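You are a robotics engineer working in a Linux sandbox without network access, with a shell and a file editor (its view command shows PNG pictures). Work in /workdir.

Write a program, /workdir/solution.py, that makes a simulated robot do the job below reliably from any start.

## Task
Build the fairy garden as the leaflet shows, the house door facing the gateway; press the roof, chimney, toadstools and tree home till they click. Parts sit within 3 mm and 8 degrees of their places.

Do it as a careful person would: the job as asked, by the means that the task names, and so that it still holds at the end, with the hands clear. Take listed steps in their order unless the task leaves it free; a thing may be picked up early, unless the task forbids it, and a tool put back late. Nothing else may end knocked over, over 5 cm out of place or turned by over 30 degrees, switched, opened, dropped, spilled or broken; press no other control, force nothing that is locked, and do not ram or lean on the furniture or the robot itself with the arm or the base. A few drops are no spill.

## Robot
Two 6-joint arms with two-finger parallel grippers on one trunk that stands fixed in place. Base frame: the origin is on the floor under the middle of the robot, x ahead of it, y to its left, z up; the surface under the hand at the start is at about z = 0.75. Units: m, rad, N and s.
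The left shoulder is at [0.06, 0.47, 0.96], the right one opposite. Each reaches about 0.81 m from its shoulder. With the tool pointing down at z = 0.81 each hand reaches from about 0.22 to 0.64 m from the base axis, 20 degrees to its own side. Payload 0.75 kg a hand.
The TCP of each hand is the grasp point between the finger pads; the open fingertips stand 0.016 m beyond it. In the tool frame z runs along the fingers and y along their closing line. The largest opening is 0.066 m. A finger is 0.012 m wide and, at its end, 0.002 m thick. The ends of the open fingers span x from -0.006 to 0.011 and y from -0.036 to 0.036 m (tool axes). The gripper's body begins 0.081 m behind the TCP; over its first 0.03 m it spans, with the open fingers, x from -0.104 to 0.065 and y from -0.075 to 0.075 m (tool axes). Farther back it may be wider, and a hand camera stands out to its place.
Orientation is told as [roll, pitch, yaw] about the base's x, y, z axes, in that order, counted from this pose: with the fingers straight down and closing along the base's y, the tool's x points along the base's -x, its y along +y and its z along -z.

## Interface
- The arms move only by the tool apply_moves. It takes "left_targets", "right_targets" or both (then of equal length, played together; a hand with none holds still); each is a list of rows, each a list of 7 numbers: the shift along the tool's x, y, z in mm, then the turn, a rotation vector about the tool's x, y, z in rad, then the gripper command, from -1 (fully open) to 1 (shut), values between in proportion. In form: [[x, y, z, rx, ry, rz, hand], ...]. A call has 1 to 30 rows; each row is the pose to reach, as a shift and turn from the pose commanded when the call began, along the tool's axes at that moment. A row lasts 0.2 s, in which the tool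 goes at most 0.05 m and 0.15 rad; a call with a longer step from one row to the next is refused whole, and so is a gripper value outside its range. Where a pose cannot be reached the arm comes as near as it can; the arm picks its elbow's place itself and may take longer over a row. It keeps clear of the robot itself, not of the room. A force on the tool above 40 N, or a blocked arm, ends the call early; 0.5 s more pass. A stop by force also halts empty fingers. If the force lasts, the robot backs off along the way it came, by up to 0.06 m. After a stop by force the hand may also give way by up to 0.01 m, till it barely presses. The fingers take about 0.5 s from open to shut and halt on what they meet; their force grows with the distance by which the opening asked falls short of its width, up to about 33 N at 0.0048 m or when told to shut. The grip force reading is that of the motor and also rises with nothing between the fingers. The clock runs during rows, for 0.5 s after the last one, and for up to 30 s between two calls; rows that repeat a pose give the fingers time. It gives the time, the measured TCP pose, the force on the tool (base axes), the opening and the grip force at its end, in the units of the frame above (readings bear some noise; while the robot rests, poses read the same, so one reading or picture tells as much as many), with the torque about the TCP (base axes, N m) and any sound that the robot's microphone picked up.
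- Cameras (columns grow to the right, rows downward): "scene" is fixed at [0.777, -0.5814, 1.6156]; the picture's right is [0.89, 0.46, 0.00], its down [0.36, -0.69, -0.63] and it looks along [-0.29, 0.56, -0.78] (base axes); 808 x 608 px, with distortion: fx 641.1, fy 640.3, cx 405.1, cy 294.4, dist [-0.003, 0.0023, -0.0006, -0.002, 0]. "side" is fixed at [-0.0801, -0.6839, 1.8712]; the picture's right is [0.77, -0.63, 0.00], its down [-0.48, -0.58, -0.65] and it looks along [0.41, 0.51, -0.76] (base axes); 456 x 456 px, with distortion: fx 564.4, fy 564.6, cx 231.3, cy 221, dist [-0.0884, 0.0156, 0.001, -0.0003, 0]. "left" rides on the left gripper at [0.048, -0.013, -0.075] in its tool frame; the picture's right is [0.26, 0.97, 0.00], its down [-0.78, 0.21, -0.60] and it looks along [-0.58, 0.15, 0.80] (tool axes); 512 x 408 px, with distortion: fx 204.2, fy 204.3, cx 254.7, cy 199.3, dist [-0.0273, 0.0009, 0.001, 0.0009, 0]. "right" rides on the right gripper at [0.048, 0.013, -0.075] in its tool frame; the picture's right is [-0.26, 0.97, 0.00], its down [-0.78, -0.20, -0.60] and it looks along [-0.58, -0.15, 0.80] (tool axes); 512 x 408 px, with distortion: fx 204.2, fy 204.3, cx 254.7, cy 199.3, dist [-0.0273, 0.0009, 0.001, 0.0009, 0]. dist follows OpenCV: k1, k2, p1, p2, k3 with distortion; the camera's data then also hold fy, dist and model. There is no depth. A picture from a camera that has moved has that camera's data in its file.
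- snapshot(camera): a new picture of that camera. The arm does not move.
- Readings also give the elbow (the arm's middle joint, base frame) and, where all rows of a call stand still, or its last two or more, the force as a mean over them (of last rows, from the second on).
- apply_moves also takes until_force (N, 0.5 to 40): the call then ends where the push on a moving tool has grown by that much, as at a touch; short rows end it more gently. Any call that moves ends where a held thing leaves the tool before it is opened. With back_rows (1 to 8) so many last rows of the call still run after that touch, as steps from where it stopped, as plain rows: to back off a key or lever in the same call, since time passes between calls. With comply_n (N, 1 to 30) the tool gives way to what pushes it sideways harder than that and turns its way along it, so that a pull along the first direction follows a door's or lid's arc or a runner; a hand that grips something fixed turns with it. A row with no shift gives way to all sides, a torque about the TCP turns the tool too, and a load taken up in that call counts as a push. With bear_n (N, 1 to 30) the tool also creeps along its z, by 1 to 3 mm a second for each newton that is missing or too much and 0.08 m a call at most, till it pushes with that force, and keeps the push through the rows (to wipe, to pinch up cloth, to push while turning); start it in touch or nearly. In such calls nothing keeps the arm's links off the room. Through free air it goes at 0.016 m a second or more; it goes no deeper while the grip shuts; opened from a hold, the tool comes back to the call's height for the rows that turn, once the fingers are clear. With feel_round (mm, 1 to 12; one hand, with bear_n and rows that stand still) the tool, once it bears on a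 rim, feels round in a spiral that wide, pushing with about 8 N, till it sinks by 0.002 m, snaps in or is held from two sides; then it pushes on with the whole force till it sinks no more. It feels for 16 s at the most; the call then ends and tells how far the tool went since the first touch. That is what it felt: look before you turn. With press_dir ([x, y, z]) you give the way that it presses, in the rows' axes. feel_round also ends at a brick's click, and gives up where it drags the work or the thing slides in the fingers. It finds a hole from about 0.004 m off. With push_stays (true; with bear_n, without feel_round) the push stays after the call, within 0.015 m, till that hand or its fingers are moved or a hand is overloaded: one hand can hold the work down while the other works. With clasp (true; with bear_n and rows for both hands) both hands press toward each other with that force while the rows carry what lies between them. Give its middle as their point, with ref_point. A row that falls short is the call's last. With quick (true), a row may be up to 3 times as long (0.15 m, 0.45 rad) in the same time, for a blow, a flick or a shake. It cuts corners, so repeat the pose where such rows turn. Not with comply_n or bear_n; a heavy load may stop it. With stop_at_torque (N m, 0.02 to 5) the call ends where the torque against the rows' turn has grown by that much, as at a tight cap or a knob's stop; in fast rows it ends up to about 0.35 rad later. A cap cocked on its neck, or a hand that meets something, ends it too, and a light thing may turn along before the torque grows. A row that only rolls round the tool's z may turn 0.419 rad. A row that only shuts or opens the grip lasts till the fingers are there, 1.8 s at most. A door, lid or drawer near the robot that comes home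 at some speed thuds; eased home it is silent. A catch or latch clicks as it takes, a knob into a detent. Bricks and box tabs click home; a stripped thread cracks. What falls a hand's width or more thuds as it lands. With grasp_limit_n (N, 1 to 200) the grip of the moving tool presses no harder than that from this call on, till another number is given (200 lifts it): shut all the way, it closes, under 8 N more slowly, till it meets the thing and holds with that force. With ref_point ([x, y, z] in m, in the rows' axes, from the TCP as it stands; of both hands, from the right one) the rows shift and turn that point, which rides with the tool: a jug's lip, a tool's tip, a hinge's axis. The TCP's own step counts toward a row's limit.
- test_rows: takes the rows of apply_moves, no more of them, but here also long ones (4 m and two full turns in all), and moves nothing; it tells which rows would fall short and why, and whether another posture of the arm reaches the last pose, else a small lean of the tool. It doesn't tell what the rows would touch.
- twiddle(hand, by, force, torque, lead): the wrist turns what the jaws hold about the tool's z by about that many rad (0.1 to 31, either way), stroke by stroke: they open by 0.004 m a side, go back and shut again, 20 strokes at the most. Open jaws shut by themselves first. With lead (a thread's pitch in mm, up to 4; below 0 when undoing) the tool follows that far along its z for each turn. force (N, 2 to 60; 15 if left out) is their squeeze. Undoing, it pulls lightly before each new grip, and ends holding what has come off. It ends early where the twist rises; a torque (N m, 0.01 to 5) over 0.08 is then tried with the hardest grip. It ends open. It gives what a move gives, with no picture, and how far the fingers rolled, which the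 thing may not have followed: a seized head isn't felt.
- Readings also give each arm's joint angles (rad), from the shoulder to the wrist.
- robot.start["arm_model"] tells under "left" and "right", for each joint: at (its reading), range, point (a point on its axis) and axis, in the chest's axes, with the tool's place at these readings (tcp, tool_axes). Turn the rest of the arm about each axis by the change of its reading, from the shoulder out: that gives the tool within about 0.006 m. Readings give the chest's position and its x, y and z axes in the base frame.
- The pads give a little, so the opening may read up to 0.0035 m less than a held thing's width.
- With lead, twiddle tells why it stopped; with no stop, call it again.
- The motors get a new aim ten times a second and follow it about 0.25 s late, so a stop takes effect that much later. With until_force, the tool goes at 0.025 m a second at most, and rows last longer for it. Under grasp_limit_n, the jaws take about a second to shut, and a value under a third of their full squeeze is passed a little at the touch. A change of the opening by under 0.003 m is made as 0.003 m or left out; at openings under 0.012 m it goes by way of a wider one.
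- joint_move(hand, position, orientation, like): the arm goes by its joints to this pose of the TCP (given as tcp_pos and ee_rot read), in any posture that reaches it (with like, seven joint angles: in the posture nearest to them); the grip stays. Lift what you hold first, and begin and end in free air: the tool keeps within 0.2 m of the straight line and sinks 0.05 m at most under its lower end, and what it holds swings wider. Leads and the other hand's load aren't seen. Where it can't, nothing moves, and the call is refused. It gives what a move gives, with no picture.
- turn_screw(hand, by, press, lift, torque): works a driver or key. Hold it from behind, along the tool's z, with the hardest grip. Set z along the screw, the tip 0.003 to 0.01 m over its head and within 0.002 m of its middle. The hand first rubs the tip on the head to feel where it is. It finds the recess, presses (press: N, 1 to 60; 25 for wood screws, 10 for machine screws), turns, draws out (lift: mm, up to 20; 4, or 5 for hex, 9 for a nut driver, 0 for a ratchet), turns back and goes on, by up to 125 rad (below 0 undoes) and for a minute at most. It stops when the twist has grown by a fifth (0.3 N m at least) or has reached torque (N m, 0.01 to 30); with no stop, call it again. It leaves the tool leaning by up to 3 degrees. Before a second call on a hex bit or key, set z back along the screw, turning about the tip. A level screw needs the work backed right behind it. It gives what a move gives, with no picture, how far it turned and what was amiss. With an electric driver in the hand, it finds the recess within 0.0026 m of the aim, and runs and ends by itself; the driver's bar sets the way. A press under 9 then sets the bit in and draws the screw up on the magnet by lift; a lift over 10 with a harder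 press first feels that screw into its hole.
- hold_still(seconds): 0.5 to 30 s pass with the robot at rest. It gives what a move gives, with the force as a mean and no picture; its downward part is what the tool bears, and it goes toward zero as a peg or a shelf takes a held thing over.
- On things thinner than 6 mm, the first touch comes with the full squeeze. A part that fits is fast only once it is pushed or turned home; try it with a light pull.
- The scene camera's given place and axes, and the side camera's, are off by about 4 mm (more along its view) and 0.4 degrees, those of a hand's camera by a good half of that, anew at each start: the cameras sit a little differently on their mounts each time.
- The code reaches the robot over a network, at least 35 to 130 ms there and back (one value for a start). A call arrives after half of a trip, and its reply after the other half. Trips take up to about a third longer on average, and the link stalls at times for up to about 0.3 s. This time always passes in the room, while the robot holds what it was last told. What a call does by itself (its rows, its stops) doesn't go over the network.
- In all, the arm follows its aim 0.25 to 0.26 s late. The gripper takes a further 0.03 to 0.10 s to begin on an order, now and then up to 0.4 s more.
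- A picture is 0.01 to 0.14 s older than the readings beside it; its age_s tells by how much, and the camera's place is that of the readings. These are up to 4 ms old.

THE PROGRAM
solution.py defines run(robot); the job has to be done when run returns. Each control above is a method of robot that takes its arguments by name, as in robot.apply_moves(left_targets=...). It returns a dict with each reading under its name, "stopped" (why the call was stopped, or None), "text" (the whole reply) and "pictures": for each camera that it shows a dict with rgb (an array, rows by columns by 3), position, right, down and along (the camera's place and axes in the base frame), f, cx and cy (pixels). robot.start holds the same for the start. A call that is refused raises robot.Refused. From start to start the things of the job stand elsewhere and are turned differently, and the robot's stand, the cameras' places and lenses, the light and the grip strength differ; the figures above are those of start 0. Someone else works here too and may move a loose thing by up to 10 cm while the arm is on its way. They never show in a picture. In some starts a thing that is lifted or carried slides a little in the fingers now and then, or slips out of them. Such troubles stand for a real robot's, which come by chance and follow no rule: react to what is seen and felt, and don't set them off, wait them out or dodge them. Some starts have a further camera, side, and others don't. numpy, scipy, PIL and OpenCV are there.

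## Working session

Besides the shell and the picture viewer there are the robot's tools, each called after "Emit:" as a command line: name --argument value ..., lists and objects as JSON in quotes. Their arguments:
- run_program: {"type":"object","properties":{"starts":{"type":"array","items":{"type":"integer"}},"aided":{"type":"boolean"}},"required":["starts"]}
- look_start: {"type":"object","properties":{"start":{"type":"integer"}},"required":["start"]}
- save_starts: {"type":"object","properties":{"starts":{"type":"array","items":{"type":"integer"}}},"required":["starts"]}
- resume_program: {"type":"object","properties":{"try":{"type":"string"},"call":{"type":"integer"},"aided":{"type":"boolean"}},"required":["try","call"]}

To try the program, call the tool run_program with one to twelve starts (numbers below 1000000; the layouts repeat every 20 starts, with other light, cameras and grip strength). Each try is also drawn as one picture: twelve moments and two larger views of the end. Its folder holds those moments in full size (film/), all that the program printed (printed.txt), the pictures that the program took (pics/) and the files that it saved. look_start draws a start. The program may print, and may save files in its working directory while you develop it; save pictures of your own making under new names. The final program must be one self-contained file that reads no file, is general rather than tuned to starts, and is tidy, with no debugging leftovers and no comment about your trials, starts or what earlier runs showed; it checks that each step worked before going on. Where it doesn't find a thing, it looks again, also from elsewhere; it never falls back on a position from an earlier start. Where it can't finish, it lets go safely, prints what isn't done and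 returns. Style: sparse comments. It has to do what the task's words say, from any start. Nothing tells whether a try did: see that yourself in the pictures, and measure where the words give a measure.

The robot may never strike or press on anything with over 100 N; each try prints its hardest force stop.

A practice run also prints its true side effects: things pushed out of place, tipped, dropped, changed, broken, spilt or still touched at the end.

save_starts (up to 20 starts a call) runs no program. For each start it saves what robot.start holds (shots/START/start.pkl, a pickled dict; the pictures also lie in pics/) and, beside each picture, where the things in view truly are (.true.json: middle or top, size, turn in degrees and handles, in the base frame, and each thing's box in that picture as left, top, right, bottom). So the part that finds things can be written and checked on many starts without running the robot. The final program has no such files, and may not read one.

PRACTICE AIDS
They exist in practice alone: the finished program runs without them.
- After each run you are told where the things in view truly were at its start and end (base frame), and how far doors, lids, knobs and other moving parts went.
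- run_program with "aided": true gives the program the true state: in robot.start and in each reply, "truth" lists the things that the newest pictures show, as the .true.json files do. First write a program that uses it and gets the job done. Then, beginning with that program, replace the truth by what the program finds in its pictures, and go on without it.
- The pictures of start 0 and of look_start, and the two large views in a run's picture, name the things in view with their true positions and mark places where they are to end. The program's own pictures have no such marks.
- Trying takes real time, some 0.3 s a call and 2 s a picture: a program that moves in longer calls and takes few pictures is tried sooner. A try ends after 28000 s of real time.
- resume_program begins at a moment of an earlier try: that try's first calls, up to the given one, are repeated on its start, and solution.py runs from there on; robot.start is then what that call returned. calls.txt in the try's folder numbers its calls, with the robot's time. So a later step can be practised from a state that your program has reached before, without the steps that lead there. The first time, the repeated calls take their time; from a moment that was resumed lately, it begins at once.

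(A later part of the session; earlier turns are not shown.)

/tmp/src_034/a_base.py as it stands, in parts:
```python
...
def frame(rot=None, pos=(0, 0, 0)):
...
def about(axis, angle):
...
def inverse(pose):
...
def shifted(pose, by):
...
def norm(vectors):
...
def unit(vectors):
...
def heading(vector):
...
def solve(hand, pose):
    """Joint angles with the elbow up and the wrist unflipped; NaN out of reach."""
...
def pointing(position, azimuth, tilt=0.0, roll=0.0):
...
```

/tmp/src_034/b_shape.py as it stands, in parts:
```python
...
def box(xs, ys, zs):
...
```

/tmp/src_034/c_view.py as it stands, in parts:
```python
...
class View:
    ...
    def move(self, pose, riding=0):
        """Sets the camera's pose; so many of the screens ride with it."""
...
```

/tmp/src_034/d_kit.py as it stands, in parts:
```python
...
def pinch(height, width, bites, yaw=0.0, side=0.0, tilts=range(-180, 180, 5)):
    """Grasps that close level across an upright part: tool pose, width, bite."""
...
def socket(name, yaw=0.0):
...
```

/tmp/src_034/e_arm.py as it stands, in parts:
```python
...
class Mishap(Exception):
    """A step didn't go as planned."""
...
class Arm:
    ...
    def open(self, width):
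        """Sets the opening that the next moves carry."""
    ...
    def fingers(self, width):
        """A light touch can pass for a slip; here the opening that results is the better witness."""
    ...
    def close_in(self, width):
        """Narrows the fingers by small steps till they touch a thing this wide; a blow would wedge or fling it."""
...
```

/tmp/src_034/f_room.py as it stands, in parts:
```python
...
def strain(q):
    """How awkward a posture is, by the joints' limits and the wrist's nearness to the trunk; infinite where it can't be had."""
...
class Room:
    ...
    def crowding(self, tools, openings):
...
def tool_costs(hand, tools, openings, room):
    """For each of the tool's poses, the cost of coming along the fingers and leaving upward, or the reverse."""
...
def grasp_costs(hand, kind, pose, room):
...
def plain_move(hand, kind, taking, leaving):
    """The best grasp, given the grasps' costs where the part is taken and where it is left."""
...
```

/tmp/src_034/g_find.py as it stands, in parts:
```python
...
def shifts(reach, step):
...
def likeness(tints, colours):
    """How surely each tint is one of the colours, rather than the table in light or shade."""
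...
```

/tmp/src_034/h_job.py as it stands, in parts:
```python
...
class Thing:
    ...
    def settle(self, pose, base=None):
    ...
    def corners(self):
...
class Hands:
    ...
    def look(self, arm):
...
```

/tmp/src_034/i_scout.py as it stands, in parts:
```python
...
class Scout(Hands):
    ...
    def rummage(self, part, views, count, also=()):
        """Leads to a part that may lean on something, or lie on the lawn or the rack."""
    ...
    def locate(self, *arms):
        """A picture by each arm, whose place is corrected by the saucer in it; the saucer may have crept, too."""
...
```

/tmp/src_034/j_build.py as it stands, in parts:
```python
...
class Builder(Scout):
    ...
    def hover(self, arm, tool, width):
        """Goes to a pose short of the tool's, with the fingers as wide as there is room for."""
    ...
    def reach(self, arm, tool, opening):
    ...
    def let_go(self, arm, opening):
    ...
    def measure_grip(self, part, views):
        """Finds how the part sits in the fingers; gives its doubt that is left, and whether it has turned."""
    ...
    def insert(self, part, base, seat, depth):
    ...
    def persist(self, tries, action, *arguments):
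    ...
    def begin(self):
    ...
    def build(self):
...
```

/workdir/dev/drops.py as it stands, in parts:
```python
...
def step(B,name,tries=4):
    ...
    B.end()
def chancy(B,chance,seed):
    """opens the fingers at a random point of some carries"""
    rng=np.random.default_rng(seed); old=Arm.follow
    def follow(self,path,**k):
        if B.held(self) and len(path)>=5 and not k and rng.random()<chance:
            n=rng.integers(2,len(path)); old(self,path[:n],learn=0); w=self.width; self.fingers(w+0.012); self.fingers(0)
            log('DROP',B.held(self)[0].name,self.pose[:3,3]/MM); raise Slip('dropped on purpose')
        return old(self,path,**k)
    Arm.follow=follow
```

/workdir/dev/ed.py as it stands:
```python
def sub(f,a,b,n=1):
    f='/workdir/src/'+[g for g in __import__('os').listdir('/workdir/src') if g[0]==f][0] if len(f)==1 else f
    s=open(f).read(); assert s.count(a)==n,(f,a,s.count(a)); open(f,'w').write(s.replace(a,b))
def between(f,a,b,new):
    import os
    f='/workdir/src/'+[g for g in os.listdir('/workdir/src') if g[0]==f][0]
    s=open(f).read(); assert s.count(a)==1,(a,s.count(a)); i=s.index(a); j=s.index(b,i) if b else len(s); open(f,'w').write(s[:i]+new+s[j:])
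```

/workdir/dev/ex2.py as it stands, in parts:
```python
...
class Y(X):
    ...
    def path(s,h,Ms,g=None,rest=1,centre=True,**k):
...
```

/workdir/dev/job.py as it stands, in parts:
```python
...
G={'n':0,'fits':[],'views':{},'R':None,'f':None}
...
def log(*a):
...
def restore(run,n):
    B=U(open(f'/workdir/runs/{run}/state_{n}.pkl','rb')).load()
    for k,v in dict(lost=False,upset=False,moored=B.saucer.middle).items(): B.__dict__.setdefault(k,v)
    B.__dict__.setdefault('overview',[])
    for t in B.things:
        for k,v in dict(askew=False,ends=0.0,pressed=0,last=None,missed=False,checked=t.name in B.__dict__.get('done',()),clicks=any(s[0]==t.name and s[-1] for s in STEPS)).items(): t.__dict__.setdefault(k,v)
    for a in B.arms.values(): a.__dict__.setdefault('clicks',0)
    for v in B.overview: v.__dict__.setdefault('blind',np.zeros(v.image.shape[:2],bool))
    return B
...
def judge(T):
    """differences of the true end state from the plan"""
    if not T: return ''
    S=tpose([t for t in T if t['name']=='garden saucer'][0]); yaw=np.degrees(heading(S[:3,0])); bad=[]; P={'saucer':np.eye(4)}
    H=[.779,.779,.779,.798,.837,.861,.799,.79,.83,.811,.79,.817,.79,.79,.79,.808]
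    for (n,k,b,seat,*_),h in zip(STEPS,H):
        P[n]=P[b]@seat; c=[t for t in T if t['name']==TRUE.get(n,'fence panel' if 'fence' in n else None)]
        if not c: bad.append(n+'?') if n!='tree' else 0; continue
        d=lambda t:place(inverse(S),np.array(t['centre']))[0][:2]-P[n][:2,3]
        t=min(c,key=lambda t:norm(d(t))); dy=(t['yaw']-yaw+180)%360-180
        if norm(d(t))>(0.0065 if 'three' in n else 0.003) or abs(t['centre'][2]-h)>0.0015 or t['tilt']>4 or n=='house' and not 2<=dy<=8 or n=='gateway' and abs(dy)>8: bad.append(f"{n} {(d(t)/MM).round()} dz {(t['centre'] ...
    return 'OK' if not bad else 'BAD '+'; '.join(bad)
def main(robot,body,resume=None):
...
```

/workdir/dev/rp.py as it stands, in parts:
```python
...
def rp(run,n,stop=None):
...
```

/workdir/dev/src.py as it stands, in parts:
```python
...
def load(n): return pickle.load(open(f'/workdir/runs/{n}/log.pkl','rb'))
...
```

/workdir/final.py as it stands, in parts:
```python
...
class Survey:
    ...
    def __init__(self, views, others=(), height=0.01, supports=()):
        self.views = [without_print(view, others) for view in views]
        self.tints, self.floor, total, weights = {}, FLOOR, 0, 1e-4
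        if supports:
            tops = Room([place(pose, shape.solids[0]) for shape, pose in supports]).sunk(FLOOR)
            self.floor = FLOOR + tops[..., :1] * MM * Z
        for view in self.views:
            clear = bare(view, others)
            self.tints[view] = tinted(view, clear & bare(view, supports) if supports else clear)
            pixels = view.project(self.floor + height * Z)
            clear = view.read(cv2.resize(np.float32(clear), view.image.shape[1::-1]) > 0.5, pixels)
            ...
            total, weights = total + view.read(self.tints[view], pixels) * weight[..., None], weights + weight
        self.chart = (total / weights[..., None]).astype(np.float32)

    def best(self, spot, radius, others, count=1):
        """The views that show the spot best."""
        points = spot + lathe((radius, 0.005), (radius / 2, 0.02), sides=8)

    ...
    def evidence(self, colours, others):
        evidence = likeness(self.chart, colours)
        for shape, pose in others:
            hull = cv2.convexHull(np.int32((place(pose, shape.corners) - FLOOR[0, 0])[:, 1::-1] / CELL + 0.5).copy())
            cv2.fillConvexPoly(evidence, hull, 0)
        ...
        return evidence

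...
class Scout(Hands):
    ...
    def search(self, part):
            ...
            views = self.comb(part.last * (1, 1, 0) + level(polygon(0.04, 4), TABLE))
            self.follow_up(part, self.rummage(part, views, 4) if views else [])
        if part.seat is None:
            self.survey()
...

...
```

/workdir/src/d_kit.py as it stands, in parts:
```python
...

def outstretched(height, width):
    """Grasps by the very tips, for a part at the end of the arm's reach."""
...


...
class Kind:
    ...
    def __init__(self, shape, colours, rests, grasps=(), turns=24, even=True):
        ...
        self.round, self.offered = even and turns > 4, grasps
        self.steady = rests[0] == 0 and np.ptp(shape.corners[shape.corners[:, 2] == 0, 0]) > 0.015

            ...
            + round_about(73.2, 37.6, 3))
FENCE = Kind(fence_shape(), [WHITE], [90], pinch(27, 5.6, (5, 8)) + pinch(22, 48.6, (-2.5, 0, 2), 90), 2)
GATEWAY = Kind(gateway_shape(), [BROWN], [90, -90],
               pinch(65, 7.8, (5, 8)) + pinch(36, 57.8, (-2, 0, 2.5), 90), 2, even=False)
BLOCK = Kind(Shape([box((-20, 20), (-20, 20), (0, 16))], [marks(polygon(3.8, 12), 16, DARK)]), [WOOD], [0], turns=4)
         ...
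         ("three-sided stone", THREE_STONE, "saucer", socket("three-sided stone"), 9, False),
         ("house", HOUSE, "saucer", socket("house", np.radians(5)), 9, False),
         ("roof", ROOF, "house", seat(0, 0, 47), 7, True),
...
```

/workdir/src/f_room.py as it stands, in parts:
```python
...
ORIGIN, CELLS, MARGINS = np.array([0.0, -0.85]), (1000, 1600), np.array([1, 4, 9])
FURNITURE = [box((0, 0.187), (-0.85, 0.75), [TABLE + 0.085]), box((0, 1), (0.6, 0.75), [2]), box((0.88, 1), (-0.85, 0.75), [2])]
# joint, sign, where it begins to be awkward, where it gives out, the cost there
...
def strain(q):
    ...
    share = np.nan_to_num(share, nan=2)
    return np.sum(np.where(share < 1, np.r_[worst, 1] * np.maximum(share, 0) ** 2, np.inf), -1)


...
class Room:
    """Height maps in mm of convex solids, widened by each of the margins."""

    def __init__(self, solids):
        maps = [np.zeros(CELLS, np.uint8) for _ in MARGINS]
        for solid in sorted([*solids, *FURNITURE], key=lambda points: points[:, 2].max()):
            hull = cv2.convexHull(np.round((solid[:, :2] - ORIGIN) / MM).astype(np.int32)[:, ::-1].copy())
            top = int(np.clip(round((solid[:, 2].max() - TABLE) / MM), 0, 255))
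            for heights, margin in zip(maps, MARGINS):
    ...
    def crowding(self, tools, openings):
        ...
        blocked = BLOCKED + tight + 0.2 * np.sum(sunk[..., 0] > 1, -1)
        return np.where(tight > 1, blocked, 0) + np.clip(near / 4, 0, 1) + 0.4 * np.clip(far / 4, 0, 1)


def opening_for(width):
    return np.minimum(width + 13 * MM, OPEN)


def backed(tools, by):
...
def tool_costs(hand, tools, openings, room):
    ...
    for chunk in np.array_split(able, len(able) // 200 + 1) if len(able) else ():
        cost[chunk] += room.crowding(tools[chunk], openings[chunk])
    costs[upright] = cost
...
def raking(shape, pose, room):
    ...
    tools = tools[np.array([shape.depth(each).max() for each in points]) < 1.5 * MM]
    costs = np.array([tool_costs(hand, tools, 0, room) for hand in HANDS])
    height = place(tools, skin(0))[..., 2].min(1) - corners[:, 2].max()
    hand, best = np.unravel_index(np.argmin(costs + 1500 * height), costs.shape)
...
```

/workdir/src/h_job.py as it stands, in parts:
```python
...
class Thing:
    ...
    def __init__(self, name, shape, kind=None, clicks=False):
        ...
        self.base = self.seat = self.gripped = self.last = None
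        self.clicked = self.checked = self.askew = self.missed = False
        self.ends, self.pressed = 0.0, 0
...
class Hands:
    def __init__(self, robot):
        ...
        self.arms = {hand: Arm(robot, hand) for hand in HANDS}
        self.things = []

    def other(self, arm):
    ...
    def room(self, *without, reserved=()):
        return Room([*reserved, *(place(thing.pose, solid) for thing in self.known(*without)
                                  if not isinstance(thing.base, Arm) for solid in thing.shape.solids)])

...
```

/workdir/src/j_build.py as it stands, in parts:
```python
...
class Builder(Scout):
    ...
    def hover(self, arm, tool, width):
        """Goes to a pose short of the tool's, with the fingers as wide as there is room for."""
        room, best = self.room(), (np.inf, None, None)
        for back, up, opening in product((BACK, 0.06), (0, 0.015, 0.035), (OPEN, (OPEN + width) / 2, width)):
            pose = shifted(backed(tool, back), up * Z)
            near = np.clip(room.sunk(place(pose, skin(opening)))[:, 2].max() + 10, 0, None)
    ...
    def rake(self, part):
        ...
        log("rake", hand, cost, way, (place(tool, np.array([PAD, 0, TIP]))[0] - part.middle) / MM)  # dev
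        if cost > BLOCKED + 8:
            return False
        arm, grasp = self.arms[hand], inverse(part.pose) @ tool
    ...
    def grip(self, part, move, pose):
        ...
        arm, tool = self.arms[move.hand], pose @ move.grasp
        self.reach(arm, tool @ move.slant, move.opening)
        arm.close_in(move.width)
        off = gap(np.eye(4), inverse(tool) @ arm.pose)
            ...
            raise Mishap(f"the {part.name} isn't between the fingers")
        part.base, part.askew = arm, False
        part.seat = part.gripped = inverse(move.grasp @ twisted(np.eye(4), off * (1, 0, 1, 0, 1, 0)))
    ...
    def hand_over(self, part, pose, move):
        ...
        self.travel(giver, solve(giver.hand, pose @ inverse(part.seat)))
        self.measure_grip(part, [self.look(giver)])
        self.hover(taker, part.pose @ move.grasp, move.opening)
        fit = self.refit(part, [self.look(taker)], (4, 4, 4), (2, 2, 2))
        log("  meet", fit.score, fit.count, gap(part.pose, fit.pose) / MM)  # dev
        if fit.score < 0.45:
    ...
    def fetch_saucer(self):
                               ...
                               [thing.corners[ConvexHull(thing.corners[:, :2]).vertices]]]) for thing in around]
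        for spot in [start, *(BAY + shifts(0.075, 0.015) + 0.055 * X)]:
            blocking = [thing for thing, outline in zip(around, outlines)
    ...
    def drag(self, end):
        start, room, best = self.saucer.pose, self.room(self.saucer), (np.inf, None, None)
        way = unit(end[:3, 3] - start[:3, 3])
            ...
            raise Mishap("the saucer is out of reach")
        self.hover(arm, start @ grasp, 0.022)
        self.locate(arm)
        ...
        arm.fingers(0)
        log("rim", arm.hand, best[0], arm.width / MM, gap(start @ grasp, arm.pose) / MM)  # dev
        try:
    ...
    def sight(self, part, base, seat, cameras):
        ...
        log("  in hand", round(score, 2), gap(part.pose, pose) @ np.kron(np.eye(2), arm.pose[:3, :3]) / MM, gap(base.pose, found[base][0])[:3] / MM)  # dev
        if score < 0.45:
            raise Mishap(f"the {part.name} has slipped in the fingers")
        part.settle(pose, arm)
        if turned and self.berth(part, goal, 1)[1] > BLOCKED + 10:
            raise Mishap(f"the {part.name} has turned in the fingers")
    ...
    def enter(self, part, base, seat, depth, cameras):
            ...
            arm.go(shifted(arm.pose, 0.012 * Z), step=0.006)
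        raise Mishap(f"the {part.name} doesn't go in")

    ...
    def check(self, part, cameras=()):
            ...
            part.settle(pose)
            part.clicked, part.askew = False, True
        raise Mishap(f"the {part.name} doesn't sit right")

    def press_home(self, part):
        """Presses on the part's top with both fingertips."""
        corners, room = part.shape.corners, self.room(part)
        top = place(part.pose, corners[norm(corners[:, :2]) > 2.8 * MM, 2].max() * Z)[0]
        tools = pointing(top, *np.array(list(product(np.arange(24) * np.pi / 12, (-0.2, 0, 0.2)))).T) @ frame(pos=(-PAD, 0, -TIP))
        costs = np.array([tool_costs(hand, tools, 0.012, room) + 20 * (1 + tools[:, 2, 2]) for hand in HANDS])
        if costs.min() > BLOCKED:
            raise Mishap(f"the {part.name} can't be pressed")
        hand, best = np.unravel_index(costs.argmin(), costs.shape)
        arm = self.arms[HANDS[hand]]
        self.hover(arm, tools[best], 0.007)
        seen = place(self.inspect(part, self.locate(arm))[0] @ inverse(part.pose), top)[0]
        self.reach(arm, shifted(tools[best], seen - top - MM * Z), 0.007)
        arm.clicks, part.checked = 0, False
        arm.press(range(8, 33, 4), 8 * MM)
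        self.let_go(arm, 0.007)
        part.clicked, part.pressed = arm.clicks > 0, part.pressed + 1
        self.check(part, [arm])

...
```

```bash
cd /workdir/dev; export OMP_NUM_THREADS=1; python - <<'E'
from ed import *
# walls of true height, tried poses
sub('f','box((0, 0.187), (-0.85','box((0, 0.183), (-0.85')
sub('f','''    return np.sum(np.where(share < 1, np.r_[worst, 1] * np.maximum(share, 0) ** 2, np.inf), -1)''',
'''    return np.sum(np.where(share < 1, np.r_[worst, 1] * np.maximum(share, 0) ** 2 + 50 * np.maximum(share - 0.9, 0), np.inf), -1)''')
sub('f','''    """Height maps in mm of convex solids, widened by each of the margins."""

    def __init__(self, solids):
        maps = [np.zeros(CELLS, np.uint8) for _ in MARGINS]''','''    """Height maps in mm of convex solids, widened by each of the margins; and the tool's poses that have been tried."""

    def __init__(self, solids, tried=()):
        self.tried = np.reshape(tried, (-1, 4, 4))
        maps = [np.zeros(CELLS, np.int16) for _ in MARGINS]''')
sub('f','top = int(np.clip(round((solid[:, 2].max() - TABLE) / MM), 0, 255))','top = max(round((solid[:, 2].max() - TABLE) / MM), 0)')
sub('f','''        return np.where(tight > 1, blocked, 0) + np.clip(near / 4, 0, 1) + 0.4 * np.clip(far / 4, 0, 1)
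''','''        return np.where(tight > 1, blocked, 0) + np.clip(near / 4, 0, 1) + 0.4 * np.clip(far / 4, 0, 1)

    def staleness(self, tools):
        """What was tried on the same spot and left the work undone is better done another way."""
        apart = np.sum((tools[:, None] - self.tried) ** 2 / np.array([0.2, 0.2, 0.2, 0.0003]), (2, 3))
        return 2.5 * np.exp(-apart).sum(1)
''')
sub('f','cost[chunk] += room.crowding(tools[chunk], openings[chunk])','cost[chunk] += room.crowding(tools[chunk], openings[chunk]) + room.staleness(tools[chunk])')
sub('f','''    costs = np.array([tool_costs(hand, tools, 0, room) for hand in HANDS])
    height''','''    costs = np.array([tool_costs(hand, tools, 0, room) + strain(solve(hand, shifted(tools, 0.02 * way + 0.03 * Z))) for hand in HANDS])
    height''')
sub('h','''        self.things = []
''','''        self.things, self.tried = [], []
''')
sub('h','''if not isinstance(thing.base, Arm) for solid in thing.shape.solids)])''','''if not isinstance(thing.base, Arm) for solid in thing.shape.solids)], self.tried)''')
sub('h','self.clicked = self.checked = self.askew = self.missed = False','self.clicked = self.checked = self.askew = self.awry = self.missed = False')
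sub('j','''        room, best = self.room(), (np.inf, None, None)
        for back, up, opening in''','''        room, best = self.room(), (np.inf, None, None)
        self.tried.append(tool)
        for back, up, opening in''')
# the bay and the drag
sub('j','BAY + shifts(0.075, 0.015) + 0.055 * X','BAY + shifts(0.075, 0.015) + 0.07 * X')
between('j','''        start, room, best = self.saucer.pose, self.room(self.saucer), (np.inf, None, None)''','''        self.hover(arm, start @ grasp, 0.022)''',
'''        start = self.saucer.pose
        way, (side, tilt) = unit(end[:3, 3] - start[:3, 3]), np.array(list(product((1, -1), np.arange(-0.6, 0.65, 0.1)))).T
        grasps = (inverse(start) @ pointing(start[:3, 3] + 0.1234 * way + 0.0325 * Z, heading(way) + side * np.pi / 2, tilt)
                  @ frame(pos=(-PAD, 0, 0.002 - TIP)))
        tools, room = np.array([start @ grasps, end @ grasps]), self.room(self.saucer)
        costs = np.array([tool_costs(hand, tools, 0.022, room).sum(0) + 1.5 * tilt ** 2 for hand in HANDS])
        if costs.min() == np.inf:
            raise Mishap("the saucer is out of reach")
        hand, best = np.unravel_index(costs.argmin(), costs.shape)
        arm, grasp = self.arms[HANDS[hand]], grasps[best]
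''')
sub('j','log("rim", arm.hand, best[0],','log("rim", arm.hand, costs.min(),')
# handover
sub('j','''        self.measure_grip(part, [self.look(giver)])
''','''        self.measure_grip(part, [self.look(giver)])
        if norm(gap(pose, part.pose)[3:]) > 0.25:
            raise Mishap(f"the {part.name} has turned in the fingers")
''')
# lying fences
sub('d','''def outstretched(''','''def edgewise(height, width):
    """Grasps across a flat part that get behind its middle plane, if only with a corner of the fingers."""
    return [(tool, width, bite) for tool, width, bite in pinch(height, width, (-2.5, 0, 2), 90)
            if bite * abs(tool[1, 2]) + 5.75 * abs(tool[2, 2]) > 1.2]


def outstretched(''')
sub('d','pinch(22, 48.6, (-2.5, 0, 2), 90)','edgewise(22, 48.6)')
sub('d','pinch(36, 57.8, (-2, 0, 2.5), 90)','edgewise(36, 57.8)')
sub('j','''        self.reach(arm, tool @ move.slant, move.opening)
''','''        flat = part.corners[:, 2].max() < TABLE + 0.009
        self.reach(arm, shifted(tool @ move.slant, -1.5 * MM * flat * Z), move.opening)
''')
# the lawn
sub('g','''        self.chart = (total / weights[..., None]).astype(np.float32)
''','''        self.chart = (total / weights[..., None]).astype(np.float32)
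        self.strange = np.zeros(weights.shape, np.float32)
        for pose in (pose for shape, pose in supports if shape is SAUCER):
            self.strange[(norm(FLOOR - pose[:3, 3]) < 0.114) & (weights > 0.01) & (likeness(self.chart, [GRASS]) < 0.3)] = 0.5
''')
sub('g','''        evidence = likeness(self.chart, colours)
''','''        """Where the colours show, or anything else than grass on the lawn."""
        evidence = np.maximum(likeness(self.chart, colours), self.strange)
''')
sub('i','self.rummage(part, views, 4) if views','self.rummage(part, views, 4, [part.last]) if views')
# bad grips
sub('d','''        self.steady = rests[0] == 0 and np.ptp''','''        self.upright = rests[0] == 0
        self.steady = self.upright and np.ptp''')
sub('j','part.base, part.askew = arm, False','part.base, part.askew, part.awry = arm, False, False')
sub('j','''        if score < 0.45:
            raise Mishap(f"the {part.name} has slipped in the fingers")
        part.settle(pose, arm)
''','''        part.awry = score < (0.62 if part.kind.upright else 0.45)
        if part.awry:
            raise Mishap(f"the {part.name} has slipped in the fingers")
        part.settle(pose, arm)
        if np.any(np.abs(gap(part.gripped, part.seat)) > np.repeat((3.5 * MM, 0.07), 3)):
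            part.gripped = part.seat
''')
sub('j','''        raise Mishap(f"the {part.name} doesn't go in")''','''        part.awry = True
        raise Mishap(f"the {part.name} doesn't go in")''')
sub('j','''        if cost > BLOCKED + 8:
            return self.put(part)''','''        if part.awry or cost > BLOCKED + 8:
            return self.put(part)''')
sub('d','socket("house", np.radians(5))','socket("house", np.radians(4))')
E
sed -i "s/dict(askew=False,ends/dict(askew=False,awry=False,ends/; s/B.__dict__.setdefault('overview',\[\])/B.__dict__.setdefault('overview',[]); B.__dict__.setdefault('tried',[])/; s/not 2<=dy<=8/not -7<=dy<=7.5/" job.py
python - <<'E'
from src import *
s,L=load('034_start109'); print([(j['range']) for j in s['arm_model']['left']] if isinstance(s['arm_model']['left'],list) else s['arm_model']['left'])
print(len(FENCE.grasps[1]),len(GATEWAY.grasps[1]))
E
cat ../src/b_shape.py | head -60
```

```text
{'at': [0.53966, 0.02688, 0.0, 1.68686, 0.00035, 1.45019, 0.53686], 'range': [[-3.05433, 3.05433], [-1.81514, 1.22173], [0.0, 0.0], [0.03491, 3.10669], [-3.05433, 3.05433], [-1.8326, 2.19911], [-3.05433, 3.05433]], 'point': [[0.06, 0.47, -0.048], [0.06, 0.47, 0.0], [0.06, 0.47, 0.0], [0.118, 0.4353, 0.2983], [0.2878, 0.3335, 0.2698], [0.3727, 0.2827, 0.2556], [0.3707, 0.2839, 0.1508]], 'axis': [[0.0, 0.0, -1.0], [0.5138, 0.8579, 0.0], [0.0, 0.0, 0.0], [0.5138, 0.8579, 0.0], [-0.8492, 0.5086, 0.1424], [0.5138, 0.8579, -0.0003], [0.0193, -0.0112, 0.9998]], 'slides': [False, False, False, False, False, False, False], 'tcp': [0.369, 0.2849, 0.0559], 'tool_axes': [[-0.9998, 0.0018, 0.0185], [0.002, 0.9999, 0.0112], [-0.0185, 0.0112, -0.9998]]}
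324 283


# ---------------------------------------------------------------- shapes (given in mm)

ANY, DARK, GREEN = range(3)


def polygon(radius, sides=20, centre=(0, 0), phase=0.0):
    angles = phase + np.arange(sides) * 2 * np.pi / sides
    return centre + radius * np.c_[np.cos(angles), np.sin(angles)]


def level(outline, z):
    return np.c_[outline, np.full(len(outline), z)]


def lathe(*rings, sides=20, centre=(0, 0), phase=0.0):
    return np.vstack([level(polygon(radius, sides, centre, phase), z) for radius, z in rings])


def box(xs, ys, zs):
    return np.array(list(product(xs, ys, zs)), float)


def marks(outline, z, kind, outward=0.0, upward=1.0):
    """Edges round a level outline that show from where the normal (outward, upward) faces."""
    start = level(outline, z) * MM
    end = np.roll(start, -1, 0)
    out = unit(np.cross(end - start, Z))
    normal = outward * out + upward * Z
    return np.column_stack([start, end, normal, normal, out, np.ones(len(out)), np.full(len(out), kind)])


def painted(points, normals):
    """Edges round a dark patch; its points run anticlockwise as seen from outside."""
    start = points * MM
    end = np.roll(start, -1, 0)
    return np.column_stack([start, end, normals, normals, unit(np.cross(end - start, normals)),
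                            np.ones(len(end)), np.full(len(end), DARK)])


def slab(lower, upper, step):
    """Points over the faces of a block between two level rectangles (xs, ys, z)."""
    corners = np.array([box(xs, ys, [z]) for xs, ys, z in (lower, upper)]).reshape(2, 2, 2, 3)
    counts = [int(np.abs(np.diff(corners, axis=k)).max() / step) + 2 for k in range(3)]
    shares = np.array([s for s in product(*(np.linspace(0, 1, n) for n in counts)) if 0 in s or 1 in s])
    return np.einsum("ni,nj,nk,ijkl->nl", *(np.c_[1 - s, s] for s in shares.T), corners)


class Shape:
    """A union of convex pieces, with further marks on it; its solids are what the arms keep clear of."""

    def __init__(self, pieces, extra=(), plain=True, solids=None):
        planes, edges = [], list(extra)
        for piece in pieces:
            hull = ConvexHull(piece * MM)
            normals = hull.equations[:, :3]
            face, corner = np.nonzero(hull.neighbors > np.arange(len(normals))[:, None])
            first, second = normals[face], normals[hull.neighbors[face, corner]]
            bend = np.sum(first * second, 1)
```

```bash
cd /workdir/dev; export OMP_NUM_THREADS=1; grep -h -A40 "CRASH" ../runs/0[2-3]*/dev.txt | grep -E "^[A-Za-z.]*(Error|Exception|Mishap)" | sort | uniq -c; python - <<'E'
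from ed import *
sub('j','''            part.clicked, part.askew = False, True
        raise Mishap(f"the {part.name} doesn't sit right")
''','''            part.clicked, part.askew = False, True
        elif part.kind is HOUSE:
            self.twist(self.named["roof"], gap(pose, part.pose)[5])
        raise Mishap(f"the {part.name} doesn't sit right")

    def twist(self, roof, angle):
        """Turns the house in its socket by the roof."""
        room, slanting = self.room(roof), 30 * (1 + ROOF.grasps[0][..., 2, 2])
        move = min((plain_move(hand, ROOF, grasp_costs(hand, ROOF, roof.pose, room), slanting) for hand in HANDS),
                   key=lambda move: move.cost)
        log("twist", np.degrees(angle), move.hand, move.cost)  # dev
        if abs(angle) > 0.04 and move.cost < BLOCKED and roof.home:
            arm = self.arms[move.hand]
            self.hover(arm, roof.pose @ move.grasp, move.opening)
            self.locate(arm)
            self.reach(arm, roof.pose @ move.grasp, move.opening)
            arm.close_in(move.width)
            arm.fingers(0)
            arm.go(roof.pose @ frame(about(Z, angle)) @ inverse(roof.pose) @ arm.pose, learn=0)
            self.let_go(arm, move.opening)
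''')
E
cat >> drops.py <<'E'
def spoil(B,degrees):
    B.begin(); B.persist(5,B.mind_saucer)
    for n in ('house','roof','chimney'): step(B,n)
    B.persist(2,B.twist,B.named['roof'],np.radians(degrees)); B.persist(3,B.review); step(B,'house'); B.persist(3,B.review); B.end()
def fences(B,seed,names=('fence 1','fence 2','fence 3','gateway'),chance=0.45,most=3):
    B.begin(); B.persist(5,B.mind_saucer); chancy(B,chance,seed,most)
    for n in names: step(B,n)
    for n in names:
        if not B.named[n].home: step(B,n)
    B.end()
E
sed -i 's/def chancy(B,chance,seed):/def chancy(B,chance,seed,most=99):/; s/rng=np.random.default_rng(seed); old=Arm.follow/rng=np.random.default_rng(seed); old=Arm.follow; left=[most]/; s/and not k and rng.random()<chance:/and not k and left[0]>0 and rng.random()<chance:/; s/            n=rng.integers(2,len(path)); old/            left[0]-=1; n=rng.integers(2,len(path)); old/' drops.py
cat > ../solution.py <<'E'
import os; os.environ['OMP_NUM_THREADS']=os.environ['OPENBLAS_NUM_THREADS']='1'
import sys; sys.path.insert(0,'/workdir/dev')
from drops import *
def run(robot):
    seed=int(abs(robot.start['left_tcp_pos'][0])*1e4+robot.start['pictures']['left']['f']*100); G['cap']=1050
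    if seed%4==0: main(robot,lambda B:spoil(B,(14,-11)[seed//4%2]))
    else: main(robot,lambda B:fences(B,seed))
E
cat > t12.py <<'E'
from rp import *
B=rp('034_start111',0,200)
def hover(arm,tool,w): print(arm.hand,tool[:3,2:],solve(arm.hand,tool)); raise StopIteration
B.drag0=B.drag
def drag(end): B.hover=hover; B.drag0(end)
B.drag=drag
try: B.begin(); B.build()
except StopIteration as e: print(e)
G['R']=object(); n=[int(l[:4]) for l in open(f'/workdir/runs/034_start113/dev.txt') if '===== review' in l][0]; B=restore('034_start113',n); G['R']=None
B.hover=hover
try: B.twist(B.named['roof'],0.2)
except StopIteration as e: print(e)
E
python t12.py | tail -12; python t10.py
```

```text
      2 TimeoutError: cap
  41 p18    ends 0.15 0.73 0.58
  41 p18  direct short stalk left 1.14 left 0.0 0.0 right 7.6 0.0
  41 p18    via left 1.16 0.01 [323.0 256.9 757.4]
  43 p19    aim 0.63 [1.4 0.4 2.4]
  54 p19  pick short stalk left tilt 4.83 off [0.6 -1.2 -0.8 3.8 9.0 3.8] width 13.50 14.80
  61 p19  put short stalk [59.0 150.6 -0.2 0.5 2.2 6.9] [-3.6 2.8 12.8]
diverged at 66: snapshot vs apply_moves
 twist 11.46 left 0.20
left [[ 0.04  0.4 ]
 [-0.08  0.02]
 [-1.    0.84]] [-0.91  0.81  1.04 -0.01  1.2   0.16]

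fence 2 90 left 0.3  at [0.54 0.02 0.91] q [-0.63  0.75  1.03 -0.64  0.81  1.5 ] [0.62 0.81 0.97 0.77 0.83 0.12] angle 90 w 49/6 1.1s
fence 2 90 right 0.5 spot  0.8s
gateway 90 left 0.4  at [ 0.44 -0.13  0.87] q [-1.21  1.01  0.89  1.43  0.69 -0.96] [0.38 0.28 1.94 1.18 0.79 1.73] angle 90 w 58/8 1.0s
gateway 90 right 0.2  at [ 0.56 -0.    0.91] q [ 0.96  0.9   0.91 -0.99  0.74 -0.11] [-0.4   0.92  1.06 -1.4   1.17 -1.86] angle 95 w 58/8 1.2s
red cap 180 left 0.2  at [ 0.33 -0.19  0.88] q [-1.    0.98  0.96 -1.28  0.68 -1.82] [ 0.25  0.88  2.02  1.62  1.88 -1.74] angle 155 w 40/40 1.0s
red cap 180 right 0.2  at [ 0.54 -0.    0.88] q [0.5  1.01 1.08 1.66 1.05 1.82] [-0.49  1.03  1.04 -1.61  1.08 -0.79] angle 158 w 40/40 1.0s
orange cap 180 left 0.2  at [ 0.34 -0.16  0.9 ] q [-0.96  0.88  1.05 -1.24  0.72  1.07] [0.29 0.69 2.06 1.61 1.64 1.87] angle 145 w 30/30 1.0s
orange cap 180 right 0.3  at [ 0.51 -0.07  0.94] q [0.39 0.84 1.18 1.43 1.32 0.32] [-0.67  0.87  0.97 -1.25  0.81  1.02] angle 141 w 30/30 1.1s
roof 135 left 0.4  at [ 0.31 -0.15  0.89] q [-0.96  0.93  1.01 -1.27  0.86  1.04] [ 0.35  0.66  1.86  1.27  1.61 -0.25] angle 117 w 58/58 0.8s
roof 135 right 0.2  at [ 0.49 -0.1   0.87] q [ 0.46  0.77  1.2   0.89  1.19 -1.73] [-0.73  0.98  0.97 -1.32  0.71 -0.04] angle 110 w 58/58 0.8s
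house 100 left 2.7 spot  4.5s
house 100 right -0.1  at [ 0.3  -0.19  0.85] q [ 0.54  0.32  2.03  0.98  1.06 -1.73] [-0.97  0.95  1.   -1.2   0.94 -0.33] angle 91 w 46/46 4.8s
house 180 left 1.6 spot  0.5s
house 180 right 1.3  at [ 0.54 -0.07  0.86] q [0.44 0.94 1.13 1.44 1.13 0.85] [-0.69  0.92  0.91 -0.78  0.73  0.12] angle 121 w 46/46 5.0s
flower pot 72 left 0.8   0.2s
flower pot 72 right 1.0   0.1s
flower pot 180 left 0.1 spot  0.6s
flower pot 180 right -0.0 spot  0.6s
round stone 90 left 4.6 spot  0.6s
round stone 90 right -0.1  at [ 0.51 -0.09  0.86] q [ 0.59  0.75  1.09  0.43  1.07 -1.23] [-0.69  0.99  0.96 -1.31  0.72  0.12] angle 90 w 24/24 0.9s
```

```bash
cd /workdir; rm -rf runs/02[0-9]_*/pics runs/030_*/pics runs/031_*/pics; df -h . | tail -1; rm -rf /tmp/src_035; cp -r src /tmp/src_035
```

```text
/dev/vda        252G   45G   37G  55% /
```

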